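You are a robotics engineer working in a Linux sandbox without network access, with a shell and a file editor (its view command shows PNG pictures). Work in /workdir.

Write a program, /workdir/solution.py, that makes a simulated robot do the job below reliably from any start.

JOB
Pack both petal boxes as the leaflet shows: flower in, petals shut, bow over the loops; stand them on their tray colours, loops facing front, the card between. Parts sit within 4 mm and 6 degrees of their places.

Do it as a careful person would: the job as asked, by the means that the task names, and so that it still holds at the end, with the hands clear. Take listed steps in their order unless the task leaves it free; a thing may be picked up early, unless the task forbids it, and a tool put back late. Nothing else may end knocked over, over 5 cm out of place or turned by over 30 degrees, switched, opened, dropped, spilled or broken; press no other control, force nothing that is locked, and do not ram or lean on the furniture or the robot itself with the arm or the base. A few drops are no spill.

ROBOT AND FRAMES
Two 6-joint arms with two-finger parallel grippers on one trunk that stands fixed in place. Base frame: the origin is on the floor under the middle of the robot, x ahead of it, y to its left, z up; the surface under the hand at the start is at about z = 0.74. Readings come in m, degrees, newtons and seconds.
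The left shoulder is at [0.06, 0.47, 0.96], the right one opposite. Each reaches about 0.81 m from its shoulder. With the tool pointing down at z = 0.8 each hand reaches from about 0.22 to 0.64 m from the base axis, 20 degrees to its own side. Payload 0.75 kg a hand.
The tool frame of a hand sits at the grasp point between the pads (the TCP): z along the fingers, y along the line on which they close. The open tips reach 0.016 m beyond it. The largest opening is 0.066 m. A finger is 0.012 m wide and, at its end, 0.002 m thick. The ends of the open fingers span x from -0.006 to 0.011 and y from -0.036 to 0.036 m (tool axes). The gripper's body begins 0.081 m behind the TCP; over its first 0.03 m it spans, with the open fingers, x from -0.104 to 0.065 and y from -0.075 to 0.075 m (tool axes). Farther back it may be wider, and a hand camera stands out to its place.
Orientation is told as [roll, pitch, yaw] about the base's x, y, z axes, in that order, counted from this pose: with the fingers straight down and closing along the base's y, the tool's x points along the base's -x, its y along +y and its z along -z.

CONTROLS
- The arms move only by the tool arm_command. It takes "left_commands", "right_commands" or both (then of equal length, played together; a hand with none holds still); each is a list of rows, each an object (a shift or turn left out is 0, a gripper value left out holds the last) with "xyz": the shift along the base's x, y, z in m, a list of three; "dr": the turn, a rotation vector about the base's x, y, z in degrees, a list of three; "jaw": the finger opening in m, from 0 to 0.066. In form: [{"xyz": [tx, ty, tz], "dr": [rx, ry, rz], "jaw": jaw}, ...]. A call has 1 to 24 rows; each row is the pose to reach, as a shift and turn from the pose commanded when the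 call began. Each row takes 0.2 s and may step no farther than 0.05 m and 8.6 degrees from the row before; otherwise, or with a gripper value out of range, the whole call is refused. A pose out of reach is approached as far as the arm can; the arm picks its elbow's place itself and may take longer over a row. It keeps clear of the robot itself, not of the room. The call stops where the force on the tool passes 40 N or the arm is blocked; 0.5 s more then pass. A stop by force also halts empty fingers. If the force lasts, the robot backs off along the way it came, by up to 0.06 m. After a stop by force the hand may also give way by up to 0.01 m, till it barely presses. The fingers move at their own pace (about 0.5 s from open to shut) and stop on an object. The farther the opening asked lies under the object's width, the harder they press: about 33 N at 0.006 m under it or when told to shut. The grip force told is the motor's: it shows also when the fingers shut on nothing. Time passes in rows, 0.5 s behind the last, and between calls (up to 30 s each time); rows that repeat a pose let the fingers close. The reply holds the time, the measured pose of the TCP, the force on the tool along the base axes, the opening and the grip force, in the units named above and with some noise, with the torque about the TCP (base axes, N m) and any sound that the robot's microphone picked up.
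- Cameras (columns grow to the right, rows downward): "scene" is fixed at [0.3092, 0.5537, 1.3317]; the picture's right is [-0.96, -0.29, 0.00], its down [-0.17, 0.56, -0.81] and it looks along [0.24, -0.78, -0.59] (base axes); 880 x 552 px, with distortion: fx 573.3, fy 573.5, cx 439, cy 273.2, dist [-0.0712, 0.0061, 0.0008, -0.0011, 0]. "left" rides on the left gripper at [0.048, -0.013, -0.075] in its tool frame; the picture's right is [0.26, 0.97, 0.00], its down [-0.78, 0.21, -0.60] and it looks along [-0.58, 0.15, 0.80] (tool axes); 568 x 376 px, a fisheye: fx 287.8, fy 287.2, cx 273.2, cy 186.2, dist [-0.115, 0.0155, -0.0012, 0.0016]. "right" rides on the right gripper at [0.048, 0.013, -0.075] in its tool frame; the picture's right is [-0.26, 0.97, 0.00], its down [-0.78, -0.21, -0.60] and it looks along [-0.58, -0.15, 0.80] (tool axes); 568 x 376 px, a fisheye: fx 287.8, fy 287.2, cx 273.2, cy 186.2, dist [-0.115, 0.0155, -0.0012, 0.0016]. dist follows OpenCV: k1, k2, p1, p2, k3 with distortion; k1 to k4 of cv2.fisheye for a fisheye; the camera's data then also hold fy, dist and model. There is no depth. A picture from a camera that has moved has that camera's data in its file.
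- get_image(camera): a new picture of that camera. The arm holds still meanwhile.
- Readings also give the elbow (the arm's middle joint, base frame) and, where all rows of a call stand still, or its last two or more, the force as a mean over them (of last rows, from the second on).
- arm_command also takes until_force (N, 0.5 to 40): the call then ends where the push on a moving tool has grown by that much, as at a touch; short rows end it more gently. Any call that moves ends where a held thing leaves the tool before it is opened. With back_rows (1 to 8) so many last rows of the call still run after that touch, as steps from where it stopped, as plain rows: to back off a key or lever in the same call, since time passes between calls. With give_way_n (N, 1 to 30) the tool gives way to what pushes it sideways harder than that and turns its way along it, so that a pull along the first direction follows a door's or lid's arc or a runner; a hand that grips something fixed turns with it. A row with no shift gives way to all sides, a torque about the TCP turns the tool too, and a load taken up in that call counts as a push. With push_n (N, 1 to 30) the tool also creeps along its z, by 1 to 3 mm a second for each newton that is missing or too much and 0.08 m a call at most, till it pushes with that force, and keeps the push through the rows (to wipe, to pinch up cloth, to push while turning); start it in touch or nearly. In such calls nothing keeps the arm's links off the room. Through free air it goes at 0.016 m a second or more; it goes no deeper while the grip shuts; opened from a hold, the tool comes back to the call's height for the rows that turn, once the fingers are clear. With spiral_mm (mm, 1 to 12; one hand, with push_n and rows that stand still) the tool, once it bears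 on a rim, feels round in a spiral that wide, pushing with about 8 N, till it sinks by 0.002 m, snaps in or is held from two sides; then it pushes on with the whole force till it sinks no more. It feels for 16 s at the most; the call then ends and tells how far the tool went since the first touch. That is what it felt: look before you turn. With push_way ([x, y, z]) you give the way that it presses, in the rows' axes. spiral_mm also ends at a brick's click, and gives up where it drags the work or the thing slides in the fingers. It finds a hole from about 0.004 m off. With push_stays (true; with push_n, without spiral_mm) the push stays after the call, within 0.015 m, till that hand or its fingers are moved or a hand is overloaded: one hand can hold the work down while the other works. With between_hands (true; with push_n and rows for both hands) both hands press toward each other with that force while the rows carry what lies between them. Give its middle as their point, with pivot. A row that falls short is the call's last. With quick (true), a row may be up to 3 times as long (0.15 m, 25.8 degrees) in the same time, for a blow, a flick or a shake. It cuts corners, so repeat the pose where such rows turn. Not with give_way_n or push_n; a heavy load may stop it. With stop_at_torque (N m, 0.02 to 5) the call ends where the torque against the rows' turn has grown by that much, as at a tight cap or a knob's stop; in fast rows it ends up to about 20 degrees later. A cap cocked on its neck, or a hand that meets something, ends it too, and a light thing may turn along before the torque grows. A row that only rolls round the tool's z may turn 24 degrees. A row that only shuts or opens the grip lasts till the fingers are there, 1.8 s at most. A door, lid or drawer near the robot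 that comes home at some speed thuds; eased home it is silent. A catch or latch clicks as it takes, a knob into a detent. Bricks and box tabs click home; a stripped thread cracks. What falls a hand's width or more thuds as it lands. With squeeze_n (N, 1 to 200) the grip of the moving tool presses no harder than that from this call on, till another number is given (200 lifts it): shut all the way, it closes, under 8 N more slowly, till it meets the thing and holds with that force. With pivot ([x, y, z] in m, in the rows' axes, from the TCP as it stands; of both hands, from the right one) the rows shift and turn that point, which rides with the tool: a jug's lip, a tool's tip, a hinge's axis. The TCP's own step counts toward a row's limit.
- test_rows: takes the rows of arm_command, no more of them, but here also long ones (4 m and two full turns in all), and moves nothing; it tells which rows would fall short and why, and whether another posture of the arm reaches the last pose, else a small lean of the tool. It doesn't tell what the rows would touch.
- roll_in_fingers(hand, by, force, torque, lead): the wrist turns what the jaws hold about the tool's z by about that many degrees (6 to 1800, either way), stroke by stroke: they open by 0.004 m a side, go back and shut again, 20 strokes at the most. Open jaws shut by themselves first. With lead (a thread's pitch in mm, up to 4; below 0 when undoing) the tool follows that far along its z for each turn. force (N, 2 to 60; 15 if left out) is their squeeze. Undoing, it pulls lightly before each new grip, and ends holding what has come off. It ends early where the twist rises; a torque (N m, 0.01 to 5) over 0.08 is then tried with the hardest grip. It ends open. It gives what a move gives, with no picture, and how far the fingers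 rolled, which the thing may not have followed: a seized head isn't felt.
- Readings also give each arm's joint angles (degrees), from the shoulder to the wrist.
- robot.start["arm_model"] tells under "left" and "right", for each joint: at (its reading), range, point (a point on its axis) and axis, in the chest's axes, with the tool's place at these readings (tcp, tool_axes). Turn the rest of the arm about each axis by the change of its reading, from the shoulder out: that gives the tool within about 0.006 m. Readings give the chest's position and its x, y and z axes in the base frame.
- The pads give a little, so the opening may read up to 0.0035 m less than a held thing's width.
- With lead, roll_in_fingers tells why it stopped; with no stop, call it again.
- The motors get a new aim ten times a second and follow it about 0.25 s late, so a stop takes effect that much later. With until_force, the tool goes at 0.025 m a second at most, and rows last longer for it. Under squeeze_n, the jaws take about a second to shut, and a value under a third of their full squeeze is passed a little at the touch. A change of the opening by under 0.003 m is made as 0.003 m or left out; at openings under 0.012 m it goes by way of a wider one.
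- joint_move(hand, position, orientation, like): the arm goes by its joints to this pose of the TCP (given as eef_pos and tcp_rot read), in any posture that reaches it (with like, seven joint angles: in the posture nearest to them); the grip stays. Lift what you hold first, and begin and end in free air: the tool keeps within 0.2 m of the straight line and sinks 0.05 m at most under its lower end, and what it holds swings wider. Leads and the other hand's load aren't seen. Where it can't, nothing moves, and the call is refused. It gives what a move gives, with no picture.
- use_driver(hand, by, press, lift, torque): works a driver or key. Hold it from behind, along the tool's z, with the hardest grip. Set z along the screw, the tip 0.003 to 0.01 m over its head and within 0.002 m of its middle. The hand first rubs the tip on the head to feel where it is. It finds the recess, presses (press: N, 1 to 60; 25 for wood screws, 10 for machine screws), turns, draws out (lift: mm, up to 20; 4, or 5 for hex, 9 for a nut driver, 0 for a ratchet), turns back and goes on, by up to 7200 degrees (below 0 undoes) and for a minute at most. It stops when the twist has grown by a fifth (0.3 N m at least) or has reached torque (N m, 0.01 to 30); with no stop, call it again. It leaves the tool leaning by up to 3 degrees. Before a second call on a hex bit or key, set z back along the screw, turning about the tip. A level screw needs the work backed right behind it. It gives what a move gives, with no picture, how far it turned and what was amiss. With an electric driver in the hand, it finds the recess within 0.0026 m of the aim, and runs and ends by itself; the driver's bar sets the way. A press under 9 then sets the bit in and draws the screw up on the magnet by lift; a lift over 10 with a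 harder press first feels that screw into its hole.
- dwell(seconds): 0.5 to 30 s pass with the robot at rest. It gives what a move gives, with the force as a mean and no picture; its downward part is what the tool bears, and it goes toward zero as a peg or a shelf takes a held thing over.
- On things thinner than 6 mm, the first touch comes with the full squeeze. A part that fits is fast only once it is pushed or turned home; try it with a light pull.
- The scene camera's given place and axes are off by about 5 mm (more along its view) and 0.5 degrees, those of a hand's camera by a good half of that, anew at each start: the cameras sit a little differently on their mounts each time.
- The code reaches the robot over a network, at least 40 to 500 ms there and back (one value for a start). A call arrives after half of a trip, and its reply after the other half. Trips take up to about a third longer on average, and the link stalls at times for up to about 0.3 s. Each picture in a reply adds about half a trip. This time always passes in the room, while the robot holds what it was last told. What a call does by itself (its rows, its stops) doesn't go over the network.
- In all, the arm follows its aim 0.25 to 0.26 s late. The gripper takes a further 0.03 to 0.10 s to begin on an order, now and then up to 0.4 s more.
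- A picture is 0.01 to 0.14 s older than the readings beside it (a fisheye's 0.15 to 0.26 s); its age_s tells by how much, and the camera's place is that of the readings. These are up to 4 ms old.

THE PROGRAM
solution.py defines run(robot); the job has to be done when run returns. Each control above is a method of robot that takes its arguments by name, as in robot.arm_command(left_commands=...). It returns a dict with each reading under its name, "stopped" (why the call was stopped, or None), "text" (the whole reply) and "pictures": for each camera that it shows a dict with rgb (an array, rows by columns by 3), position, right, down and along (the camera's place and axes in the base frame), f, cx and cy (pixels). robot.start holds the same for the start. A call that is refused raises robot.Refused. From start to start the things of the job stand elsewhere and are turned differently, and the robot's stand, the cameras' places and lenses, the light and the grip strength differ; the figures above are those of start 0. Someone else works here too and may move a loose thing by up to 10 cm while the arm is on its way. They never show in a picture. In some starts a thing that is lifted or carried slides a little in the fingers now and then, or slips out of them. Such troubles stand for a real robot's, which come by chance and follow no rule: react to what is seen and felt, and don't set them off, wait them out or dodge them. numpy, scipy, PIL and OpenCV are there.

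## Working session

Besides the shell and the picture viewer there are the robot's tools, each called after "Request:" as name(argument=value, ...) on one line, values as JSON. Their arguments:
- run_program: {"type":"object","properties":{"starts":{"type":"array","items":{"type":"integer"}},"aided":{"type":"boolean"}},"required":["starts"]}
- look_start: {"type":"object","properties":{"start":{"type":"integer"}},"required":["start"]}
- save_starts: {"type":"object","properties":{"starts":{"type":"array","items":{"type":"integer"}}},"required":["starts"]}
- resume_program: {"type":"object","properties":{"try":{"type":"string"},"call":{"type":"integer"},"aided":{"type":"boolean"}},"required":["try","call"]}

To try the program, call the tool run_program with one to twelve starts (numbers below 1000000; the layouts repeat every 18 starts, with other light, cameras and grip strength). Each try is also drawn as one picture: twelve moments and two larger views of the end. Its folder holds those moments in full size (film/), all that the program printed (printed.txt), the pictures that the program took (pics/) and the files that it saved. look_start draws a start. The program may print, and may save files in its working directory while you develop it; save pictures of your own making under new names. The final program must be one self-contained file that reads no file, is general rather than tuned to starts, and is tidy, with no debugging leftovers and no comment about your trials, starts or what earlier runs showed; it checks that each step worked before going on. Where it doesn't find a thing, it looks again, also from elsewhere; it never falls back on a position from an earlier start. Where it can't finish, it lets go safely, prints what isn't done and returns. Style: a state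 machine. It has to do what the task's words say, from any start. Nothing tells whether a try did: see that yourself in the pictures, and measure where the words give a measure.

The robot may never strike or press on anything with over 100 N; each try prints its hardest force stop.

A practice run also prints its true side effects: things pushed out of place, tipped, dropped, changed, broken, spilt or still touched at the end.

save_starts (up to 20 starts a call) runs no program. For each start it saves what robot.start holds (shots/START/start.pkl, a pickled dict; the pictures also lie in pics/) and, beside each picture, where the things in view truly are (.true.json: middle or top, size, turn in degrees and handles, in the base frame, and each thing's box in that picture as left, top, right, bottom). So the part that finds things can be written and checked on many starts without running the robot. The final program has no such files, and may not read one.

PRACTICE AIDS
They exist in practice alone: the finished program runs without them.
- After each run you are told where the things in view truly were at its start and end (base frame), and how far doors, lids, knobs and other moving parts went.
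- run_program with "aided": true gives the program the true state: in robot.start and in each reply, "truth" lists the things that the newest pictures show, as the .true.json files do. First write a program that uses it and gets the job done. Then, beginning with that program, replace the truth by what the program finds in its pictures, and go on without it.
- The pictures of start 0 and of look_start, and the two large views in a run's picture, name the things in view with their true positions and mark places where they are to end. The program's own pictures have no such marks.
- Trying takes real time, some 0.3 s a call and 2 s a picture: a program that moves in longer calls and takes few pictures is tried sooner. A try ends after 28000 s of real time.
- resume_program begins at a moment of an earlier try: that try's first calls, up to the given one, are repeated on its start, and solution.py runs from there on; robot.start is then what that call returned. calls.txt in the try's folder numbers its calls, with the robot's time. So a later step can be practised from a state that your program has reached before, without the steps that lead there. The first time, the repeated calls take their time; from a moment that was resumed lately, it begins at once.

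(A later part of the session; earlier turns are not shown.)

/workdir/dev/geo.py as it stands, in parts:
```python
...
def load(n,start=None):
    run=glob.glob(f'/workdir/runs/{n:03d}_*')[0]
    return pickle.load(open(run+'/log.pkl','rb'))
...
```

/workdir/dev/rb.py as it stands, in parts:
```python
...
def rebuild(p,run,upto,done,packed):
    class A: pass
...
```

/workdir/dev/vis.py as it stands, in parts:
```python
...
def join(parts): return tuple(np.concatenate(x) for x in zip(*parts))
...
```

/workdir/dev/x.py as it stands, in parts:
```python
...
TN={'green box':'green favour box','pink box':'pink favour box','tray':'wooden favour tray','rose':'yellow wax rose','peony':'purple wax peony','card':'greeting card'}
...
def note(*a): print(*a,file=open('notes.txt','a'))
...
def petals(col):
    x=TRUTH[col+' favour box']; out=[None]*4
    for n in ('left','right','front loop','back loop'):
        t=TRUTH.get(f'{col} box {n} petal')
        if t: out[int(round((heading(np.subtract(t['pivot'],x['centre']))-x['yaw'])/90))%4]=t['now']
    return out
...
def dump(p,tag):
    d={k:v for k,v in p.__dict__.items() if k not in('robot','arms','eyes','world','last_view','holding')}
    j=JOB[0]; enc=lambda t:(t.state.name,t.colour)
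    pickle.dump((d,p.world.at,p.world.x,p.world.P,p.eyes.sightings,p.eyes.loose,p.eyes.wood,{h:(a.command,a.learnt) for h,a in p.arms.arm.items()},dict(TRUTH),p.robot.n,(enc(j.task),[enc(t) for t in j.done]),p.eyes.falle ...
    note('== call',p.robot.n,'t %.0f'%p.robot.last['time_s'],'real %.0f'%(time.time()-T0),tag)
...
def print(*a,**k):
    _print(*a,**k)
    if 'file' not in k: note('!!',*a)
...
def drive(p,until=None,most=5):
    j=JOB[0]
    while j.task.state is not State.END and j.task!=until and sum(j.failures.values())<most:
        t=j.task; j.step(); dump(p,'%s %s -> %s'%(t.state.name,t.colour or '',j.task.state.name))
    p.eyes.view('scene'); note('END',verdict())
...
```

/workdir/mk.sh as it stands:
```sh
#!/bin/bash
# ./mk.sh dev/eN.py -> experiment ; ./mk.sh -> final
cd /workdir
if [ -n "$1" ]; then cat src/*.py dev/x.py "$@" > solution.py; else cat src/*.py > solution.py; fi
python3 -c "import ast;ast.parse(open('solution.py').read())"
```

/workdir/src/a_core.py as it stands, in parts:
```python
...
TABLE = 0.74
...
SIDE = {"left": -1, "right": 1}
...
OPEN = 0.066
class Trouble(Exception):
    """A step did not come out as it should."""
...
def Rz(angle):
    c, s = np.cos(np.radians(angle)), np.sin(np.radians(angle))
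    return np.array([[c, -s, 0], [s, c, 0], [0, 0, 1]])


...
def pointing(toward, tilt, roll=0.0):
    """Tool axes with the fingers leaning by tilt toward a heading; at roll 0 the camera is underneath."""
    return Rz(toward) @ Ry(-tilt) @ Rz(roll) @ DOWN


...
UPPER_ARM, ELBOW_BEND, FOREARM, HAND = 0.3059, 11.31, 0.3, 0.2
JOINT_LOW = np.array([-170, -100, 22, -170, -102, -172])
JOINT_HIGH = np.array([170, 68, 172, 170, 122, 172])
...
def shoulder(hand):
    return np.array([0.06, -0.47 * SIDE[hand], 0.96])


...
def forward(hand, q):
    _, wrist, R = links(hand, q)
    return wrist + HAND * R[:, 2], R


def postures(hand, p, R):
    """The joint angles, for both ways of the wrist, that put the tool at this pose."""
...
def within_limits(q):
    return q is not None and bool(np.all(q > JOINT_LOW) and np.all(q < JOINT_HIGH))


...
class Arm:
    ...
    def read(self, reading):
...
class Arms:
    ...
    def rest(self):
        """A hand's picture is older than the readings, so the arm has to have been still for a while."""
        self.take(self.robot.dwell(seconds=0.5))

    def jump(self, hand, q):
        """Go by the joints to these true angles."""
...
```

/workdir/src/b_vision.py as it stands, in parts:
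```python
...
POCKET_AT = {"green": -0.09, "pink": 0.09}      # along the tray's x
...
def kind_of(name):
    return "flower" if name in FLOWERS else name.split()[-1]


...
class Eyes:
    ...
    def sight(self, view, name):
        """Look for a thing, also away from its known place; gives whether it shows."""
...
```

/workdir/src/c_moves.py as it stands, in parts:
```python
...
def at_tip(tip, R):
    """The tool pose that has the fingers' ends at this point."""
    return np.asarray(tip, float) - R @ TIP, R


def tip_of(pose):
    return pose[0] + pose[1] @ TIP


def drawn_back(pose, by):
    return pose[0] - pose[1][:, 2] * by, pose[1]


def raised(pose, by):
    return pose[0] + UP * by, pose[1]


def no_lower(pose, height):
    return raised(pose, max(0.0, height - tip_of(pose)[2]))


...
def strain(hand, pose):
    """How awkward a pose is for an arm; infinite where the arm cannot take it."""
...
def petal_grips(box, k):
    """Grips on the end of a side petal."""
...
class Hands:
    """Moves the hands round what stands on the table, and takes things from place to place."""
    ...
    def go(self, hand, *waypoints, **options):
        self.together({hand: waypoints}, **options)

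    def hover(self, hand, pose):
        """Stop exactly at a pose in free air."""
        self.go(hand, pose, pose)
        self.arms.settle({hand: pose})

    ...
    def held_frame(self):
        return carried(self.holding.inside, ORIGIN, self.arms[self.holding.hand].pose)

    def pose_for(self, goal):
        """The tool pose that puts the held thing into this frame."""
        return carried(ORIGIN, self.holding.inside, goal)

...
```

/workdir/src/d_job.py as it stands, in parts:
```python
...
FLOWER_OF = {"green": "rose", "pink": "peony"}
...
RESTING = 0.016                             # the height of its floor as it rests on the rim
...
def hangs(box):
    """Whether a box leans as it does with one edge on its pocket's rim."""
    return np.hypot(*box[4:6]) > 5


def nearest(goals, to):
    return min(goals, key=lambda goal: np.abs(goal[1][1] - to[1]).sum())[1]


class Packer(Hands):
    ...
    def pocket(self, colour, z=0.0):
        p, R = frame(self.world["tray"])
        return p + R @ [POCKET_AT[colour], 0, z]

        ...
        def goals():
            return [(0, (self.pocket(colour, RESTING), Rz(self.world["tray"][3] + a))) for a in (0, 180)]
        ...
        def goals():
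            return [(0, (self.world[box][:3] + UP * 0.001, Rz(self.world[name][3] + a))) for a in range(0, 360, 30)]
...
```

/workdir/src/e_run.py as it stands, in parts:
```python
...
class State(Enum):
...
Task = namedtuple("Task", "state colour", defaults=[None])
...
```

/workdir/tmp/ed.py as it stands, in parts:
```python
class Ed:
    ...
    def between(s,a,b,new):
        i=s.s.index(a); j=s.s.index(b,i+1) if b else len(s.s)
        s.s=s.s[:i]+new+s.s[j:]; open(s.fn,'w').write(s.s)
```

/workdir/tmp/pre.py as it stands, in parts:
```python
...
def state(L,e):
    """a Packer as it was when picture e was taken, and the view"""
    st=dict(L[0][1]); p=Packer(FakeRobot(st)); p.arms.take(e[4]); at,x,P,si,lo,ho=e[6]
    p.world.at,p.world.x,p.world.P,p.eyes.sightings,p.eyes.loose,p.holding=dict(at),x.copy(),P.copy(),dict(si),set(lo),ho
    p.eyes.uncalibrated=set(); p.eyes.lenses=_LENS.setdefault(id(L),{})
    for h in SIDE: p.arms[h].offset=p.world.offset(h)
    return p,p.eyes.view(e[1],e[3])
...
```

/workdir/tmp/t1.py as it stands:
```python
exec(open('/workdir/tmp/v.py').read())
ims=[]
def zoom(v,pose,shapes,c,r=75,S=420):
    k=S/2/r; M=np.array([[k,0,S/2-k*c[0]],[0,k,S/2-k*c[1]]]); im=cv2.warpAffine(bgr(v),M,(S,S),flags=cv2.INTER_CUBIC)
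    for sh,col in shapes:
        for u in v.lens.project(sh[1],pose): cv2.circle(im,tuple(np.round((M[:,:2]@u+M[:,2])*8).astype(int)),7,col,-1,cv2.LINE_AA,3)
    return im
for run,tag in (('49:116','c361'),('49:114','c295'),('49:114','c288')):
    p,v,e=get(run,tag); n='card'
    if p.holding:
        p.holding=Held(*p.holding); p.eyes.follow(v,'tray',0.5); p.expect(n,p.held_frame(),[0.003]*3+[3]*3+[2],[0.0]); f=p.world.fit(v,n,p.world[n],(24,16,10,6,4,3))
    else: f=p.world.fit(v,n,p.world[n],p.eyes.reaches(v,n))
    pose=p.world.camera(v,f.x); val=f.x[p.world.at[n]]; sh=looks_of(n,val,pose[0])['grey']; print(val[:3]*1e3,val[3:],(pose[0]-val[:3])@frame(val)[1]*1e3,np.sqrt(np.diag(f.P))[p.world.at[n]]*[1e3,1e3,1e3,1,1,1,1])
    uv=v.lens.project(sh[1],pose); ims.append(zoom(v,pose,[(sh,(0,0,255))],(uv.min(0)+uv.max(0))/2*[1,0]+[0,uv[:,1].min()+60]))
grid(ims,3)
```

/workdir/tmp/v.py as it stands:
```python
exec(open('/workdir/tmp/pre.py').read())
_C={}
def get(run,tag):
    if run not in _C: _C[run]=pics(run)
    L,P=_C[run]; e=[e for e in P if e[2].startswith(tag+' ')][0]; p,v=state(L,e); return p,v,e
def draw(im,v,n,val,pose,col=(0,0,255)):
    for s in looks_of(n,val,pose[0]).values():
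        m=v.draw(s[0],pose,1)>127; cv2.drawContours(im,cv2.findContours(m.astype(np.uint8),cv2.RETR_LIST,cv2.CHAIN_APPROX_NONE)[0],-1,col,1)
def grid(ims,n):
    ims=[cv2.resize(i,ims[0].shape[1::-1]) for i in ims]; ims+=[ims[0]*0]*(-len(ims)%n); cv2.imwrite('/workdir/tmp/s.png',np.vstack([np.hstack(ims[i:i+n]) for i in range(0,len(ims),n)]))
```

```bash
cd /workdir && cat > tmp/fix2.py <<'EOF'
exec(open('/workdir/tmp/ed.py').read())
e=Ed('a_core.py')
e('''def within_limits(q):
    return q is not None and bool(np.all(q > JOINT_LOW) and np.all(q < JOINT_HIGH))
''','''def beyond_limits(q):
    return np.maximum(np.maximum(JOINT_LOW - q, q - JOINT_HIGH), 0).sum()
''')
e('''            if not within_limits(nxt) or np.abs(nxt - q).max() > 35:
''','''            if nxt is None or beyond_limits(nxt) > beyond_limits(q) or np.abs(nxt - q).max() > 35:
''')
e=Ed('c_moves.py')
e('''not within_limits(found[0])''','''beyond_limits(found[0])''')
e=Ed('d_job.py')
e('''        _, pick = min(petal_grips(self.world[name], k), key=lambda grip: grip[0] + strain(hand, grip[1]))
''','''        _, pick = min(petal_grips(self.world[name], k),
                      key=lambda grip: grip[0] + strain(hand, grip[1]) + strain(hand, drawn_back(grip[1], 0.09)))
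''')
EOF
python3 tmp/fix2.py && grep -n within_limits src/*.py dev/x.py dev/rb.py
cat > dev/t2.py <<'EOF'
def shot(p,tag,hand='left',c='green'):
    p.arms.rest(); p.robot.get_image(camera=hand); b=TRUTH[c+' favour box']
    note(tag,'tip',tip_of(p.arms[hand].pose)*1e3,'w',p.arms[hand].width,p.arms[hand].force,b['centre'],b['tilt'],petals(c),TRUTH['wooden favour tray']['centre'],TRUTH[TN[FLOWER_OF[c]]]['centre'])
def sync(p):
    for h in SIDE: p.arms.jump(h,postures(h,*raised(p.arms[h].pose,0.02))[0])
_lg=Hands.let_go
def _lg2(p,spread):
    h=p.holding.hand; c=p.holding.name.split()[0]
    if 'box' in p.holding.name: shot(p,'pushed',h,c)
    _lg(p,spread)
    if c in POCKET_AT: shot(p,'let go',h,c)
Hands.let_go=_lg2
def main(p):
    rebuild(p,'069_start1006',36,6,['rose']); sync(p)
    drive(p,Task(State.SET_OUT,'pink'),2)
EOF
./mk.sh dev/rb.py dev/t2.py
```

```text
(no output)
```

Request:
resume_program(try="069_start1006", call=165, aided=true)

```text
start 1006: the program ran to its end; ended at 323 s after 43 calls; force stops 0; side effects: none; picture: runs/075_start1006/film.png
truly, at the start (base frame, m): wooden favour tray middle [0.584, 0.024, 0.749], turned -82.0 degrees; green favour box middle [0.381, 0.165, 0.74], turned 133.0 degrees; yellow wax rose middle [0.514, 0.226, 0.755], turned 72.0 degrees; ribbon bow middle [0.434, -0.061, 0.746], turned 64.0 degrees; pink favour box middle [0.374, -0.146, 0.74], turned 173.0 degrees; purple wax peony middle [0.516, -0.251, 0.75], turned 112.0 degrees; ribbon bow middle [0.291, -0.192, 0.746], turned -21.0 degrees; greeting card middle [0.661, -0.297, 0.773], turned -116.0 degrees; green box left petal middle [0.344, 0.131, 0.752], turned to 72.2 degrees (shut 0.0, open 70.0); green box back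 loop petal middle [0.343, 0.207, 0.757], turned to 72.1 degrees (shut 0.0, open 70.0); green box front loop petal middle [0.419, 0.123, 0.757], turned to 72.1 degrees (shut 0.0, open 70.0); pink box back loop petal middle [0.318, -0.139, 0.757], turned to 72.1 degrees (shut 0.0, open 70.0); green box right petal middle [0.418, 0.199, 0.752], turned to 72.2 degrees (shut 0.0, open 70.0); pink box right petal middle [0.38, -0.096, 0.752], turned to 72.2 degrees (shut 0.0, open 70.0); pink box left petal middle [0.367, -0.196, 0.752], turned to 72.2 degrees (shut 0.0, open 70.0); pink box front loop petal middle [0.43, -0.153, 0.757], turned to 72.1 degrees (shut 0.0, open 70.0)
truly, at the end (base frame, m): wooden favour tray middle [0.332, 0.0, 0.749], turned -89.0 degrees; green favour box middle [0.331, 0.09, 0.748], turned 91.0 degrees; yellow wax rose middle [0.33, 0.089, 0.763], turned 72.0 degrees; pink favour box middle [0.323, -0.326, 0.74], turned -180.0 degrees; ribbon bow middle [0.249, -0.229, 0.746], turned -21.0 degrees; greeting card middle [0.661, -0.297, 0.773], turned -116.0 degrees; green box front loop petal middle [0.331, 0.064, 0.781], turned to 7.5 degrees (shut 0.0, open 70.0); green box back loop petal middle [0.331, 0.121, 0.781], turned to 18.2 degrees (shut 0.0, open 70.0); green box left petal middle [0.3, 0.089, 0.773], turned to 14.7 degrees (shut 0.0, open 70.0); green box right petal middle [0.364, 0.09, 0.773], turned to 20.1 degrees (shut 0.0, open 70.0); pink box left petal middle [0.323, -0.375, 0.754], turned to 66.6 degrees (shut 0.0, open 70.0); pink box back loop petal middle [0.267, -0.326, 0.757], turned to 71.8 degrees (shut 0.0, open 70.0); pink box front loop petal middle [0.38, -0.326, 0.757], turned to 71.9 degrees (shut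 0.0, open 70.0); pink box right petal middle [0.323, -0.275, 0.751], turned to 73.2 degrees (shut 0.0, open 70.0); favour box leaflet middle [0.778, 0.018, 0.873], turned -86.0 degrees
truly, parts that move: green box left petal turns from 0 (shut) to 70 (open) degrees: 72.2 at the start, 11.8 to 72.2 on the way, 14.7 at the end; green box back loop petal turns from 0 (shut) to 70 (open) degrees: 72.1 at the start, 15.4 to 72.1 on the way, 18.2 at the end; green box front loop petal turns from 0 (shut) to 70 (open) degrees: 72.1 at the start, 3.2 to 72.1 on the way, 7.5 at the end; pink box back loop petal turns from 0 (shut) to 70 (open) degrees: 72.1 at the start, 71.8 to 72.1 on the way, 71.8 at the end; green box right petal turns from 0 (shut) to 70 (open) degrees: 72.2 at the start, 20.1 to 72.2 on the way, 20.1 at the end; pink box right petal turns from 0 (shut) to 70 (open) degrees: 72.2 at the start, 72.2 to 73.2 on the way, 73.2 at the end; pink box left petal turns from 0 (shut) to 70 (open) degrees: 72.2 at the start, 66.6 to 72.2 on the way, 66.6 at the end; pink box front loop petal turns from 0 (shut) to 70 (open) degrees: 72.1 at the start, 71.9 to 72.1 on the way, 71.9 at the end
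```

```bash
cd /workdir && grep -v ' fit [0-4][0-9] ' runs/075_start1006/notes.txt | cut -c1-260
```

```text
rebuilt {'green box': array([ 0.34,  0.09,  0.75, 91.  ,  0.  ,  0.  , 19.8 , 36.8 ,  7.8 , 68.7 ]), 'pink box': array([   0.32,   -0.33,    0.74, -180.  ,    0.  ,    0.  ,   72.  ,   72.  ,   72.  ,   72.  ]), 'tray': array([  0.33,   0.  ,   0.74, -89.  ,  
  c9 l green box: fit 69 sight 100 sur 9 [336.7  90.2 752.9  91.8   0.7  -8.6  19.4  37.6   8.3  68.1] true [337  90 753] yaw 91.0 tilt 11.0 [19.8, 36.8, 7.8, 68.7]
  c9 l green box: fit 97 sight 100 sur 9 [336.5  90.4 752.1  91.3   0.2 -10.7  19.6  36.3   8.2  69. ] true [337  90 753] yaw 91.0 tilt 11.0 [19.8, 36.8, 7.8, 68.7]
pushed tip [391.18  92.73 789.46] w 0.0015 [ 8.8 -5.8 -4.7] [0.332, 0.089, 0.753] 13 [16.9, 11.8, 5.3, 70.6] [0.332, 0.0, 0.749] [0.33, 0.089, 0.768]
let go tip [412.9  112.35 875.57] w 0.0655 [ 1.  -0.3 -3.1] [0.332, 0.089, 0.751] 9 [16.8, 13.3, 5.1, 68.6] [0.332, 0.0, 0.749] [0.33, 0.089, 0.766]
  c26 l green box: fit 82 sight 100 sur 2 [332.3  90.7 752.1  91.    0.1  -9.1  16.5  36.3   5.6  69. ] true [332  89 751] yaw 91.0 tilt 9.0 [16.8, 13.3, 5.1, 68.6]
  c34 l green box: fit 58 sight 100 sur 3 [330.5  90.4 746.3  89.8   0.3  -0.1  12.2  21.1   8.2  22.2] true [332  89 751] yaw 90.0 tilt 6.0 [19.7, 16.0, 8.0, 52.0]
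  c34 l green box: fit 95 sight 96 sur 3 [331.6  90.4 751.7  90.7   0.2  -6.8  19.8  16.8   8.8  52.9] true [332  89 751] yaw 90.0 tilt 6.0 [19.7, 16.0, 8.0, 52.0]
  c42 l green box: fit 97 sight 91 sur 2 [330.4  90.7 746.6  90.9   0.2  -0.3  18.7  15.5   9.1  21.2] true [331  90 748] yaw 91.0 tilt 0.0 [18.2, 14.7, 7.5, 20.1]
  c42 l green box: fit 92 sight 93 sur 2 [330.3  90.4 748.6  90.9   0.1  -0.2  18.4  15.    8.8  21. ] true [331  90 748] yaw 91.0 tilt 0.0 [18.2, 14.7, 7.5, 20.1]
  c42 l green box: fit 8 sight 87 sur 1 [330.1  91.2 755.   90.3  -0.2   0.1  56.2  54.6  54.9  54.3] true [331  90 748] yaw 91.0 tilt 0.0 [18.2, 14.7, 7.5, 20.1]
  c42 l green box: fit 8 sight 89 sur 1 [329.9  90.9 756.2  90.3   0.    0.1  69.3  69.1  70.   69.8] true [331  90 748] yaw 91.0 tilt 0.0 [18.2, 14.7, 7.5, 20.1]
  c42 l green box: fit 51 sight 96 sur 4 [330.6  91.8 751.4  90.8   7.3   0.2  58.9  14.7   6.9  19.6] true [331  90 748] yaw 91.0 tilt 0.0 [18.2, 14.7, 7.5, 20.1]
== call 42 t 322 real 98 SINK green -> SET_OUT
END tray [0.332, 0.0] -89 | g [0, 1] z8 yaw -90 tilt 0 [18.2, 14.7, 7.5, 20.1] fl [1, -1] z15 t0 bow [269, 113] z-2 y-27 t0 | p [236, -15] z0 yaw -1 tilt 0 [71.8, 66.6, 71.9, 73.2] fl [-72, 194] z10 t0 bow [-98, -72] z6 y-21 t0 | card [303, 324] z33 y-27 t0
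```

```bash
cd /workdir && sed -i "s/rebuild(p,'069_start1006',36,6,\['rose'\])/rebuild(p,'069_start1004',UPTO,9,['rose','peony'])/; s/drive(p,Task(State.SET_OUT,'pink'),2)/drive(p,Task(State.BOW,'green'),2)/" dev/t2.py && cat dev/t1.py | tail -8; ls runs/069_start1004/pics | head -20; ls runs/069_start1006/pics | head -20
```

```text
def main(p):
    for cam in ('scene','left','right'): p.robot.get_image(camera=cam)
    for k,t in TRUTH.items():
        if any(w in k for w in ('favour','rose','peony')): _print(k,t['centre'],t['yaw'],t.get('tilt'))
000_left.json
000_left.png
000_right.json
000_right.png
000_scene.json
000_scene.png
003_scene.json
003_scene.png
007_left.json
007_left.png
010_left.json
010_left.png
014_left.json
014_left.png
018_left.json
018_left.png
023_right.json
023_right.png
027_right.json
027_right.png
000_left.json
000_left.png
000_right.json
000_right.png
000_scene.json
000_scene.png
003_scene.json
003_scene.png
007_left.json
007_left.png
010_left.json
010_left.png
014_left.json
014_left.png
018_left.json
018_left.png
023_right.json
023_right.png
027_right.json
027_right.png
```

```bash
cd /workdir && sed -i "s/UPTO/36/" dev/t2.py && ./mk.sh dev/rb.py dev/t2.py && ls runs/069_start1004/pics | sed -n 20,30p
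```

```text
027_right.png
031_right.json
031_right.png
035_right.json
035_right.png
040_left.json
040_left.png
054_left.json
054_left.png
061_right.json
061_right.png
```

Request:
resume_program(try="069_start1004", call=205, aided=true)

```text
start 1004: the program ran to its end; ended at 414 s after 58 calls; force stops 0; side effects: none; picture: runs/076_start1004/film.png
truly, at the start (base frame, m): wooden favour tray middle [0.481, -0.052, 0.749], turned -82.0 degrees; green favour box middle [0.44, 0.15, 0.74], turned 31.0 degrees; yellow wax rose middle [0.611, 0.179, 0.755], turned 26.0 degrees; ribbon bow middle [0.244, 0.182, 0.746], turned -108.0 degrees; pink favour box middle [0.288, -0.013, 0.74], turned -28.0 degrees; purple wax peony middle [0.301, -0.204, 0.75], turned 71.0 degrees; ribbon bow middle [0.357, -0.399, 0.746], turned -147.0 degrees; greeting card middle [0.521, -0.344, 0.773], turned -87.0 degrees; pink box front loop petal middle [0.237, 0.014, 0.757], turned to 72.1 degrees (shut 0.0, open 70.0); pink box left petal middle [0.311, 0.032, 0.752], turned to 72.2 degrees (shut 0.0, open 70.0); green box front loop petal middle [0.392, 0.12, 0.757], turned to 72.1 degrees (shut 0.0, open 70.0); pink box back loop petal middle [0.338, -0.039, 0.757], turned to 72.1 degrees (shut 0.0, open 70.0); pink box right petal middle [0.264, -0.057, 0.752], turned to 72.2 degrees (shut 0.0, open 70.0); green box left petal middle [0.414, 0.192, 0.752], turned to 72.2 degrees (shut 0.0, open 70.0); card holder middle [0.521, -0.344, 0.75], turned -87.0 degrees; green box right petal middle [0.467, 0.107, 0.752], turned to 72.2 degrees (shut 0.0, open 70.0)
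truly, at the end (base frame, m): wooden favour tray middle [0.335, -0.001, 0.749], turned -91.0 degrees; green favour box middle [0.337, 0.089, 0.746], turned -87.0 degrees; yellow wax rose middle [0.338, 0.089, 0.762], turned -4.0 degrees; ribbon bow middle [0.244, 0.182, 0.746], turned -108.0 degrees; pink favour box middle [0.333, -0.091, 0.746], turned 85.0 degrees; purple wax peony middle [0.333, -0.092, 0.757], turned 36.0 degrees; ribbon bow middle [0.357, -0.399, 0.746], turned -147.0 degrees; greeting card middle [0.521, -0.344, 0.773], turned -87.0 degrees; pink box front loop petal middle [0.331, -0.112, 0.779], turned to 0.7 degrees (shut 0.0, open 70.0); green box front loop petal middle [0.336, 0.111, 0.78], turned to 0.7 degrees (shut 0.0, open 70.0); pink box back loop petal middle [0.335, -0.069, 0.779], turned to 0.4 degrees (shut 0.0, open 70.0); green box back loop petal middle [0.338, 0.067, 0.78], turned to 0.8 degrees (shut 0.0, open 70.0); pink box right petal middle [0.36, -0.093, 0.772], turned to 5.5 degrees (shut 0.0, open 70.0); pink box left petal middle [0.307, -0.088, 0.772], turned to 5.2 degrees (shut 0.0, open 70.0); green box right petal middle [0.31, 0.088, 0.772], turned to 4.7 degrees (shut 0.0, open 70.0); green box left petal middle [0.364, 0.09, 0.772], turned to 6.4 degrees (shut 0.0, open 70.0)
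truly, parts that move: pink box front loop petal turns from 0 (shut) to 70 (open) degrees: 72.1 at the start, -0 to 72.1 on the way, 0.7 at the end; pink box left petal turns from 0 (shut) to 70 (open) degrees: 72.2 at the start, -0 to 73.7 on the way, 5.2 at the end; green box front loop petal turns from 0 (shut) to 70 (open) degrees: 72.1 at the start, -0 to 72.1 on the way, 0.7 at the end; pink box back loop petal turns from 0 (shut) to 70 (open) degrees: 72.1 at the start, -0 to 72.1 on the way, 0.4 at the end; pink box right petal turns from 0 (shut) to 70 (open) degrees: 72.2 at the start, -0 to 72.2 on the way, 5.5 at the end; green box left petal turns from 0 (shut) to 70 (open) degrees: 72.2 at the start, -0 to 72.2 on the way, 6.4 at the end; green box right petal turns from 0 (shut) to 70 (open) degrees: 72.2 at the start, -0 to 72.2 on the way, 4.7 at the end; green box back loop petal turns from 0 (shut) to 70 (open) degrees: 12.1 at the start, -0 to 12.1 on the way, 0.8 at the end
```

```bash
cd /workdir && grep -v ' fit [0-5]\?[0-9] ' runs/076_start1004/notes.txt | cut -c1-260
```

```text
rebuilt {'green box': array([  0.34,   0.09,   0.75, -91.  ,   0.  ,   0.  ,  11.9 ,  16.9 ,  40.  ,  24.7 ]), 'pink box': array([ 0.34, -0.09,  0.75, 89.  ,  0.  ,  0.  , 13.9 , 42.9 , 21.1 , 67.2 ]), 'tray': array([  0.33,  -0.  ,   0.74, -91.  ,   0.  ,   0
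  c9 r pink box: fit 87 sight 100 sur 10 [338.8 -90.8 753.9  88.9  -0.5  -9.1  13.8  42.7  21.1  67.1] true [339 -91 754] yaw 89.0 tilt 10.0 [13.9, 42.9, 21.1, 67.2]
pushed tip [394.02 -92.39 790.12] w 0.0014 [ 7.6  5.6 -3.3] [0.334, -0.093, 0.755] 10 [30.2, 24.2, 7.8, 68.0] [0.334, -0.002, 0.749] [0.333, -0.093, 0.765]
let go tip [ 415.98 -112.7   877.34] w 0.0661 [ 0.   0.3 -3.9] [0.334, -0.093, 0.752] 6 [29.7, 22.5, 4.6, 66.1] [0.334, -0.002, 0.749] [0.333, -0.093, 0.763]
  c26 r pink box: fit 60 sight 100 sur 5 [333.7 -92.5 748.9  90.4  -0.4  -0.8  27.6  26.3   7.5  24.6] true [334 -93 752] yaw 89.0 tilt 6.0 [29.7, 22.5, 4.6, 66.1]
  c26 r pink box: fit 96 sight 100 sur 6 [334.4 -92.6 752.   89.4  -0.1  -6.9  29.5  22.5   4.8  66.2] true [334 -93 752] yaw 89.0 tilt 6.0 [29.7, 22.5, 4.6, 66.1]
  c34 r pink box: fit 96 sight 94 sur 3 [332.  -91.1 745.7  89.8  -0.4   0.1   6.4   6.5  15.8  24.2] true [331 -91 746] yaw 89.0 tilt 0.0 [5.3, 6.4, 15.6, 23.3]
  c34 r pink box: fit 98 sight 94 sur 7 [332.1 -90.9 748.   89.7  -0.2   0.1   6.2   6.2  15.3  23.8] true [331 -91 746] yaw 89.0 tilt 0.0 [5.3, 6.4, 15.6, 23.3]
== call 34 t 380 real 91 SINK pink -> SHUT
  c37 r pink box: fit 99 sight 94 sur 0 [332.1 -91.  747.9  89.9  -0.1   0.1   6.4   6.   15.2  23.9] true [331 -91 746] yaw 89.0 tilt 0.0 [5.3, 6.4, 15.6, 23.3]
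  c40 l green box: fit 60 sight 91 sur 1 [335.9  87.9 748.8 -90.7   0.2  -0.7  11.1  17.3  36.4  22.7] true [336  88 749] yaw -91.0 tilt 0.0 [10.6, 15.9, 19.2, 22.8]
  c40 l green box: fit 95 sight 89 sur 3 [335.6  88.2 746.3 -90.6  -0.1  -0.4  11.   16.7  19.4  22.9] true [336  88 749] yaw -91.0 tilt 0.0 [10.6, 15.9, 19.2, 22.8]
  c40 l green box: fit 96 sight 88 sur 2 [335.8  88.  748.6 -90.6  -0.1  -0.4  10.8  16.6  19.3  22.8] true [336  88 749] yaw -91.0 tilt 0.0 [10.6, 15.9, 19.2, 22.8]
  G c54 t410 g [6.6 4.4] true [0.8, 6.4, 0.7, 4.7] yaw -87.0 -87.1 tray [0.335, -0.001] -91.0 hand [336.   92.1 784.6] card 0 fl [1. 0.]
  G c56 t412 p [5.1 5.6] true [0.4, 5.2, 0.7, 5.5] yaw 85.0 84.4 tray [0.335, -0.001] -91.0 hand [333.8 -94.8 785.5] card 0 fl [ 0. -1.]
== call 57 t 414 real 149 SHUT  -> BOW
END tray [0.335, -0.001] -91 | g [0, 0] z6 yaw -86 tilt 0 [0.8, 6.4, 0.7, 4.7] fl [0, 1] z16 t0 bow [-91, -95] z0 y-21 t0 | p [0, 0] z6 yaw 86 tilt 0 [0.4, 5.2, 0.7, 5.5] fl [1, 0] z11 t0 bow [-271, -94] z0 y-13 t0 | card [340, 192] z33 y4 t0
```

```bash
cd /workdir && grep -n -B6 -A3 'FETCH_TRAY: ' runs/070_start1006/notes.txt | cut -c1-220; cat runs/069_start1006/printed.txt
```

```text
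8-  c72 r first bow: fit 97 sight 95 sur 0 [ 450.5 -175.4  740.    64.     0.     0. ] true [ 450 -177  746] yaw 64.0 tilt 0.0 
9-  c75 r second bow: fit 93 sight 100 sur 0 [ 289.8 -190.8  740.   -20.2    0.    -0. ] true [ 291 -192  746] yaw -21.0 tilt 0.0 
10-  c86 r second bow: fit 92 sight 96 sur 0 [ 249.5 -227.1  740.   -18.8    0.    -0. ] true [ 249 -229  746] yaw -20.0 tilt 0.0 
11-== call 86 t 147 real 166 CLEAR  -> FETCH_TRAY
12-  c91 l tray: fit 100 sight 100 sur 0 [583.6  25.1 740.  -82.2   0.    0. ] true [584  24 749] yaw -82.0 tilt 0.0 
13-  c100 l tray: fit 0 sight 100 sur 0 [330.1  -1.3 740.  -89.8   0.    0. ] true [599 -46 749] yaw -81.0 tilt 0.0 
14:!! FETCH_TRAY: the tray is not where it was slid
15-== call 100 t 171 real 189 FETCH_TRAY  -> RECOVER
16-== call 106 t 179 real 197 RECOVER  -> SURVEY
17-== call 119 t 202 real 225 SURVEY  -> CLEAR
18-  c123 r first bow: fit 92 sight 94 sur 0 [ 450.9 -175.5  739.9   65.4    0.     0. ] true [ 450 -177  746] yaw 64.0 tilt 0.0 
19-  c134 r first bow: fit 89 sight 98 sur 0 [ 426.  -226.9  740.    64.9    0.     0. ] true [ 425 -229  746] yaw 64.0 tilt 0.0 
20-== call 134 t 225 real 250 CLEAR  -> FETCH_TRAY
21-  c139 l tray: fit 97 sight 100 sur 0 [599.1 -44.3 740.  -81.   -0.   -0. ] true [599 -46 749] yaw -81.0 tilt 0.0 
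22-  c149 l tray: fit 72 sight 100 sur 3 [342.5   3.1 740.  -83.    0.    0. ] true [350   3 749] yaw -79.0 tilt 0.0 
23:!! FETCH_TRAY: the tray is not where it was slid
24-== call 149 t 252 real 281 FETCH_TRAY  -> RECOVER
25-== call 155 t 261 real 289 RECOVER  -> SURVEY
26-== call 172 t 294 real 327 SURVEY  -> CLEAR
SINK: the green box does not sink into its pocket
SINK: the green box does not sink into its pocket
SINK: the green box does not sink into its pocket
SINK: the green box does not sink into its pocket
SINK: the green box does not sink into its pocket
Not done: green box's petals raised; pink box set out; flower in the pink box; pink box's petals raised; petals shut; bow over the green box's loops; bow over the pink box's loops; packed boxes in their pockets; boxes on their colours, loops facing front; card between the boxes; card upright; petals shut at the end; last check
```

```bash
cd /workdir && sed -n 26,50p runs/070_start1006/notes.txt | cut -c1-220; grep END runs/070_start1006/notes.txt; grep -h 'FETCH_TRAY: ' runs/06[0-8]*/notes.txt | sort | uniq -c; grep -h '^!!' runs/06[4-8]*/notes.txt | sort | uniq -c | sort -rn
```

```text
== call 172 t 294 real 327 SURVEY  -> CLEAR
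== call 172 t 294 real 327 CLEAR  -> FETCH_TRAY
  c176 r tray: fit 100 sight 100 sur 0 [350.6   4.5 739.9 -79.8   0.   -0. ] true [350   3 749] yaw -79.0 tilt 0.0 
  c185 r tray: fit 89 sight 100 sur 0 [331.2  -0.  740.  -89.8  -0.    0. ] true [331  -2 749] yaw -90.0 tilt 0.0 
== call 185 t 315 real 353 FETCH_TRAY  -> SET_OUT
  c189 l green box: fit 100 sight 76 sur 0 [302.  301.6 740.4 -44.7   0.   -0.   71.8  70.3  71.7  71.9] true [302 300 740] yaw 135.0 tilt 0.0 [71.5, 71.8, 71.5, 70.4]
  c196 l tray: fit 100 sight 40 sur 0 [331.3   0.1 740.  -89.9  -0.    0. ] true [331  -2 749] yaw -90.0 tilt 0.0 
  c206 l green box: fit 100 sight 77 sur 3 [330.9  91.2 759.9 -89.7   1.2  -0.9  71.7  65.7  68.9  73.1] true [332  90 756] yaw 90.0 tilt 0.0 [57.9, 72.1, 71.1, 64.2]
  c206 l tray: fit 95 sight 100 sur 3 [331.   -0.1 740.1 -89.7  -0.1   0. ] true [331  -2 749] yaw -90.0 tilt 0.0 
== call 206 t 346 real 393 SET_OUT green -> FLOWER
  c209 l rose: fit 100 sight 100 sur 1 [511.8 230.9 740.   -0.    0.    0. ] true [514 226 755] yaw 72.0 tilt 0.0 
  c216 l green box: fit 96 sight 58 sur 5 [331.3  91.8 759.  -90.    1.3  -0.3  70.8  65.3  59.3  74.3] true [332  90 756] yaw 90.0 tilt 0.0 [57.9, 72.1, 71.1, 64.2]
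  c216 l rose: fit 96 sight 90 sur 1 [ -2.2   0.6 -23.3  -0.   -0.    0.3] true [333  90 820] yaw 71.0 tilt 0.0 
  c226 l green box: fit 96 sight 90 sur 1 [331.4  91.9 758.7 -89.9   0.8  -0.1  70.3  65.7  59.4  73.5] true [332  90 756] yaw 90.0 tilt 0.0 [57.9, 72.1, 69.9, 64.2]
  c226 l rose: fit 100 sight 100 sur 0 [330.4  93.4 758.3  -0.1   0.5   0.3] true [331  91 771] yaw 102.0 tilt 0.0 
== call 226 t 373 real 425 FLOWER green -> SINK
  c229 l green box: fit 99 sight 97 sur 2 [331.9  91.6 758.4 -89.9   0.5  -0.2  70.3  64.8  59.1  73.4] true [332  90 756] yaw 90.0 tilt 0.0 [57.9, 72.1, 69.9, 64.2]
  c237 l green box: fit 70 sight 90 sur 4 [330.6  89.8 746.4 -89.5   0.2  -0.5  10.1  11.8  11.3  28.1] true [332  87 748] yaw 90.0 tilt 0.0 [20.7, 28.4, 6.9, 7.4]
  c237 l green box: fit 99 sight 92 sur 5 [331.6  89.4 749.  -89.4   0.2  -0.2   8.9   8.2  20.9  29.4] true [332  87 748] yaw 90.0 tilt 0.0 [20.7, 28.4, 6.9, 7.4]
  c237 l green box: fit 25 sight 98 sur 2 [331.8  89.2 751.4 -89.    0.1  -0.2  36.   36.   37.   29. ] true [332  87 748] yaw 90.0 tilt 0.0 [20.7, 28.4, 6.9, 7.4]
  c237 l green box: fit 11 sight 91 sur 0 [331.   89.7 755.  -90.   -0.   -0.1  55.   55.   54.4  54.2] true [332  87 748] yaw 90.0 tilt 0.0 [20.7, 28.4, 6.9, 7.4]
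  c237 l green box: fit 10 sight 92 sur 0 [331.1  90.  756.2 -90.2   0.    0.1  70.   70.   69.3  68.3] true [332  87 748] yaw 90.0 tilt 0.0 [20.7, 28.4, 6.9, 7.4]
  c237 l green box: fit 52 sight 96 sur 5 [331.   90.8 751.5 -89.3   7.3  -0.5   8.    9.8  59.8  26.7] true [332  87 748] yaw 90.0 tilt 0.0 [20.7, 28.4, 6.9, 7.4]
  c237 l green box: fit 50 sight 95 sur 4 [330.2  90.3 751.5 -89.1  -0.4   7.3  13.4   5.4  17.3  58.5] true [332  87 748] yaw 90.0 tilt 0.0 [20.7, 28.4, 6.9, 7.4]
  c237 l green box: fit 72 sight 92 sur 5 [331.2  88.  752.1 -89.9  -6.6   0.1  58.    8.8  16.1  27.2] true [332  87 748] yaw 90.0 tilt 0.0 [20.7, 28.4, 6.9, 7.4]
== call 515 t 782 real 935 FINISH  -> END
END tray [0.333, -0.003] -88 | g [0, 0] z6 yaw 4 tilt 0 [-0.0, 4.9, -0.0, 4.9] fl [-1, 1] z16 t0 bow [0, 1] z64 y0 t4 | p [0, -1] z6 yaw -4 tilt 0 [-0.0, 4.9, -0.0, 5.3] fl [0, 0] z11 t0 bow [0, 0] z64 y0 t2 | card [0, 0] z31 y1 t0
      5 !! SURVEY: not found: card
      5 !! SHUT: the green box does not show on the tray
      4 !! SINK: the green box does not show on the tray
      3 !! CARD: no grip takes the card where it is to go
      2 !! BOW: the grip on the second bow is 0 mm wide
      1 !! STAND: the gaps between the petals do not show
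      1 !! SINK: the green box does not show in its pocket
      1 !! RECOVER: the first bow has slipped out of the fingers
      1 !! FLOWER: the grip on the rose is 0 mm wide
      1 !! FLOWER: a move was stopped: stopped in row 5 (left hand): the held thing left the tool; the commanded pose is now the measured one
      1 !! CLEAR: the grip on the second bow is 0 mm wide
      1 !! CLEAR: the grip on the first bow is 0 mm wide
      1 !! BOW: the grip on the first bow is 0 mm wide
      1 !! BOW: a move was stopped: stopped in row 8 (left hand): the held thing left the tool; the commanded pose is now the measured one
```

```bash
cd /workdir && ls tmp/*.py | xargs grep -l "imdecode" | head; sed -n 1,40p $(ls -t $(ls tmp/*.py | xargs grep -l "imdecode") | head -1)
```

```text
tmp/pre.py
import sys,pickle,time,glob; sys.path.insert(0,'/workdir/dev')
for _f in sorted(glob.glob('/workdir/src/*.py')): exec(compile(open(_f).read(),_f,'exec'))
np.set_printoptions(precision=2,suppress=True,linewidth=200)
from sheet import sheet,rundir
TN={'green box':'green favour box','pink box':'pink favour box','tray':'wooden favour tray','rose':'yellow wax rose','peony':'purple wax peony','card':'greeting card'}
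def tru(T,n,near):
    ts=[t for k,t in T.items() if k==TN.get(n) or n.endswith('bow') and k.startswith('bow')]
    return min(ts,key=lambda t:np.linalg.norm(near[:2]-t['centre'][:2])) if ts else None
def terr(T,n,v):
    t=tru(T,n,v)
    if t is None: return '?'
    e=(v[:2]-t['centre'][:2])*1e3
    return '%.0f,%.0f'%tuple(e)+('' if n in FLOWERS else '/%.0f'%wrap(v[3]-t['yaw'],180))
class FakeRobot:
    def __init__(s,start): s.start=start
def crop(v,n,val,pose,size=240,pad=1.35):
    shapes=looks_of(n,val,pose[0]); uv=np.vstack([v.lens.project(s[1],pose) for s in shapes.values()]); c=(uv.min(0)+uv.max(0))/2; r=max(np.ptp(uv,axis=0).max()/2*pad,8); k=size/2/r
    M=np.array([[k,0,size/2-k*c[0]],[0,k,size/2-k*c[1]]]); im=cv2.warpAffine(np.ascontiguousarray(v.rgb[...,::-1]).astype(np.uint8),M,(size,size),flags=cv2.INTER_CUBIC)
    for s in shapes.values():
        m=cv2.warpAffine(v.draw(s[0],pose,4),np.array([[k/4,0,M[0,2]-k*.375],[0,k/4,M[1,2]-k*.375]]),(size,size))>127
        cv2.drawContours(im,cv2.findContours(m.astype(np.uint8),cv2.RETR_LIST,cv2.CHAIN_APPROX_NONE)[0],-1,(0,0,255),1)
    return im
def pics(run):
    L=pickle.load(open(rundir(run)+'/log.pkl','rb')); out=[]
    for e in L:
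        if e[0]=='pic':
            if e[3]['rgb'].ndim<3: e[3]['rgb']=cv2.imdecode(e[3]['rgb'],1)
            out.append(e)
    return L,out
_LENS={}
def state(L,e):
    """a Packer as it was when picture e was taken, and the view"""
    st=dict(L[0][1]); p=Packer(FakeRobot(st)); p.arms.take(e[4]); at,x,P,si,lo,ho=e[6]
    p.world.at,p.world.x,p.world.P,p.eyes.sightings,p.eyes.loose,p.holding=dict(at),x.copy(),P.copy(),dict(si),set(lo),ho
    p.eyes.uncalibrated=set(); p.eyes.lenses=_LENS.setdefault(id(L),{})
    for h in SIDE: p.arms[h].offset=p.world.offset(h)
    return p,p.eyes.view(e[1],e[3])
PAL=np.array([(90,140,190),(150,230,150),(200,170,250),(40,110,20),(110,30,200),(160,30,110),(0,220,230),(0,200,0),(220,220,220),(0,120,160)],np.uint8)
def classes(v): k=PAL[v.kind]; k[v.dark]=0; return k
def bgr(v): return np.ascontiguousarray(v.rgb[...,::-1]).astype(np.uint8)
```

```bash
cd /workdir && cat > tmp/so1.py <<'EOF'
exec(open('/workdir/tmp/pre.py').read())
import os
from multiprocessing import Pool
def one(d):
    out=[]
    try: L=pickle.load(open(d+'/log.pkl','rb'))
    except Exception: return out
    P=[e for e in L if e[0]=='pic']
    for i,e in enumerate(P[:-2]):
        H=e[6][5]
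        if H and H[1].endswith('box') and 'look' in e[2] and e[4][H[0]+'_gripper_width']<0.01:
            n=P[i+1]; T=n[5]; name=H[1]; c=name.split()[0]
            if n[6][5] or not T: continue
            n[3]['rgb']=cv2.imdecode(n[3]['rgb'],1)
            t=T['wooden favour tray']; pk=np.array(t['centre'])+Rz(t['yaw'])@[POCKET_AT[c],0,0]
            off=(np.array(T[c+' favour box']['centre'])-pk)[:2]*1e3
            row=[H[0]=='left',*off]
            for mode in range(3):
                p,v=state(L,n); k=p.world.at[name]
                z0=p.world.x[k[2]]
                if mode>=1: p.world.x[k[2]]=TABLE+RESTING
                if mode==2: p.world.P[k[4],k[4]]=p.world.P[k[5],k[5]]=0.7**2
                ok=p.eyes.sight(v,name); p.eyes.sight(v,'tray')
                b=p.world[name]
                row+=[*((b[:3]-p.pocket(c))[:2]*1e3-off),b[2]*1e3-756,*b[4:6]]
            out.append(row+[z0*1e3-756,T[c+' favour box']['tilt']])
    return out
if __name__=='__main__':
    ds=[d for pat in ('064','067','068','070') for d in sorted(glob.glob(f'/workdir/runs/{pat}*'))]
    with Pool(os.cpu_count()) as pool: A=np.array(sum(pool.map(one,ds),[]))
    pickle.dump(A,open('/workdir/tmp/so1.pkl','wb'))
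    for h in (0,1):
        B=A[A[:,0]==h]; print('left',h,len(B),'true',B[:,1:3].mean(0),B[:,1:3].std(0),'z0',B[:,-2].mean(),B[:,-2].std(),'tilt',B[:,-1].max())
        for m in range(3): print('  mode',m,B[:,3+5*m:8+5*m].mean(0),B[:,3+5*m:8+5*m].std(0))
EOF
nproc; time timeout 550 python3 tmp/so1.py
```

```text
2
left 0 35 true [ 1.57 -0.01] [1.59 1.07] z0 2.944783413711668 1.0208632199030188 tilt 2.0
  mode 0 [-1.12  0.23  2.74  0.07 -0.23] [0.68 0.82 0.99 0.42 0.41]
  mode 1 [-1.69  0.49 -0.02  0.19  0.01] [0.69 0.79 0.07 0.4  0.34]
  mode 2 [-1.7   0.46 -0.03  0.11  0.02] [0.68 0.79 0.08 0.2  0.22]
left 1 35 true [0.81 0.04] [1.53 1.1 ] z0 3.225118981302587 1.1256135828864124 tilt 3.0
  mode 0 [-0.37  0.67  2.85  0.65 -0.42] [1.08 0.73 1.05 0.4  0.56]
  mode 1 [-1.04 -0.33 -0.03  0.22 -0.02] [1.18 0.42 0.08 0.39 0.54]
  mode 2 [-1.04 -0.33 -0.04  0.04 -0.02] [1.21 0.41 0.1  0.21 0.22]
real	0m19.582s
user	0m34.076s
sys	0m1.460s
```

```bash
cd /workdir && grep -E '^!!.*(cannot follow|cannot rise|out of reach|cannot be carried)' runs/0[4-7]*/notes.txt | cut -c1-160 | uniq -c; grep -lE '(cannot follow|cannot rise|out of reach)' runs/*/printed.txt | tr '\n' ' '
```

```text
      1 runs/058_start118/notes.txt:!! CARD: the card cannot be carried to its goal
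      4 runs/062_start141/notes.txt:!! SEAT: the right arm cannot follow a path
      1 runs/073_start1006/notes.txt:!! SINK: a move was stopped: left hand out of reach, approached as far as the arm can
      1 runs/073_start1006/notes.txt:!! RECOVER: the left arm cannot follow a path
runs/003_start0/printed.txt runs/008_start0/printed.txt runs/017_start9/printed.txt runs/026_start15/printed.txt runs/062_start141/printed.txt runs/073_start1006/printed.txt 
```

```bash
cd /workdir && cat > tmp/fix3.py <<'EOF'
exec(open('/workdir/tmp/ed.py').read())
e=Ed('c_moves.py')
e('''def carried(pose, start, end):''','''def unstretched(hand, pose):
    """The nearest pose in which the arm's elbow stays a little bent."""
    arm = pose[0] - HAND * pose[1][:, 2] - shoulder(hand)
    return pose[0] - arm * max(0, 1 - 0.602 / np.linalg.norm(arm)), pose[1]


def carried(pose, start, end):''')
e('''        start = self.arms[hand].pose
        out = drawn_back(start, min(0.05, max(0, height - tip_of(start)[2])))
        ends = [postures(hand, *no_lower(pose, height)) for pose in (out, goal)]
        if not all(ends):
            raise Trouble(f"the {hand} arm cannot rise over the things")
        a, b = ends[0][0], ends[1][0]
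        fine = [no_lower(forward(hand, a + (b - a) * t), height) for t in np.linspace(0, 1, 41)]
''','''
        def aloft(pose):
            return unstretched(hand, no_lower(pose, height))
        start = self.arms[hand].pose
        out = unstretched(hand, drawn_back(start, min(0.05, max(0, height - tip_of(start)[2]))))
        a, b = (postures(hand, *aloft(pose))[0] for pose in (out, goal))
        fine = [aloft(forward(hand, a + (b - a) * t)) for t in np.linspace(0, 1, 41)]
''')
e('''        across = [(*no_lower(forward(hand, a + (b - a) * t), height), jaw) for t in shares]
''','''        across = [(*aloft(forward(hand, a + (b - a) * t)), jaw) for t in shares]
''')
e('''        self.go(hand, drawn_back(pose, 0.03), step=0.01)
        self.go(hand, (*drawn_back(pose, 0.09 if kind in ("box", "tray") else 0.07), OPEN), squeeze_n=200)
''','''        clear, away = (unstretched(hand, drawn_back(pose, by)) for by in (0.03, looking_distance(name)))
        self.go(hand, clear, step=0.01)
        self.go(hand, (*away, OPEN), squeeze_n=200)
''')
e('''        kind, where = kind_of(name), self.held_frame()
''','''        where = self.held_frame()
''')
e('''drawn_back(transfer.pick, 0.09 if kind_of(name) in ("box", "tray") else 0.07))''','''drawn_back(transfer.pick, looking_distance(name)))''')
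e('''def leaning(point, low, axes, leans):''','''def looking_distance(name):
    """How far a hand stands back from its grip on a thing to see all of it."""
    return 0.09 if kind_of(name) in ("box", "tray") else 0.07


def leaning(point, low, axes, leans):''')
e=Ed('d_job.py')
e('''                self.go(hand, drawn_back(pose, TABLE + 0.11 - tip_of(pose)[2]), step=0.012, free=False)
''','''                way_out = between(pose, drawn_back(pose, TABLE + 0.11 - tip_of(pose)[2]), 0.012, 1)
                self.go(hand, *[unstretched(hand, pose) for pose in way_out], free=False)
''')
e('''            place = self.pose_for(nearest(goals(), transfer.goal))
            self.hover(hand, raised(place, 0.03))
''','''            p, R = self.pose_for(nearest(goals(), transfer.goal))
            place = p + DROOP * (self.pocket(colour) - p) * [1, 1, 0], R
            self.hover(hand, raised(place, 0.03))
''')
e('''ROCKING = [''','''DROOP = 0.02                                # by what share it comes nearer to the hand while it hangs by a petal
ROCKING = [''')
e('''[:2]) < 0.0045 and not hangs(box)''','''[:2]) < 0.0035 and not hangs(box)''')
EOF
python3 tmp/fix3.py && ./mk.sh dev/all.py && awk 'length>120' src/*.py; python3 - <<'EOF'
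import glob
exec(''.join(open(f).read() for f in sorted(glob.glob('/workdir/src/*.py'))))
# elbow angle at the stretch limit
for hand in SIDE:
    pose=unstretched(hand,at_tip([0.8,-0.3*SIDE[hand],0.85],pointing(0,0)))
    print(pose[0],postures(hand,*pose)[0],beyond_limits(postures(hand,*pose)[0]))
EOF
```

```text
[0.64127855 0.3371274  0.84284997] [12.87583832 64.33855946 24.31928298 -0.         91.34215756 12.87583832] 0.0
[ 0.64127855 -0.3371274   0.84284997] [12.87583832 64.33855946 24.31928298  0.         91.34215756 12.87583832] 0.0
```

```bash
cd /workdir && python3 - <<'EOF'
exec(open('/workdir/tmp/ed.py').read())
e=Ed('d_job.py')
e('''[unstretched(hand, pose) for pose in way_out]''','''[unstretched(hand, higher) for higher in way_out]''')
EOF
./mk.sh dev/all.py && cp -r src tmp/src_1545
```

```text
(no output)
```

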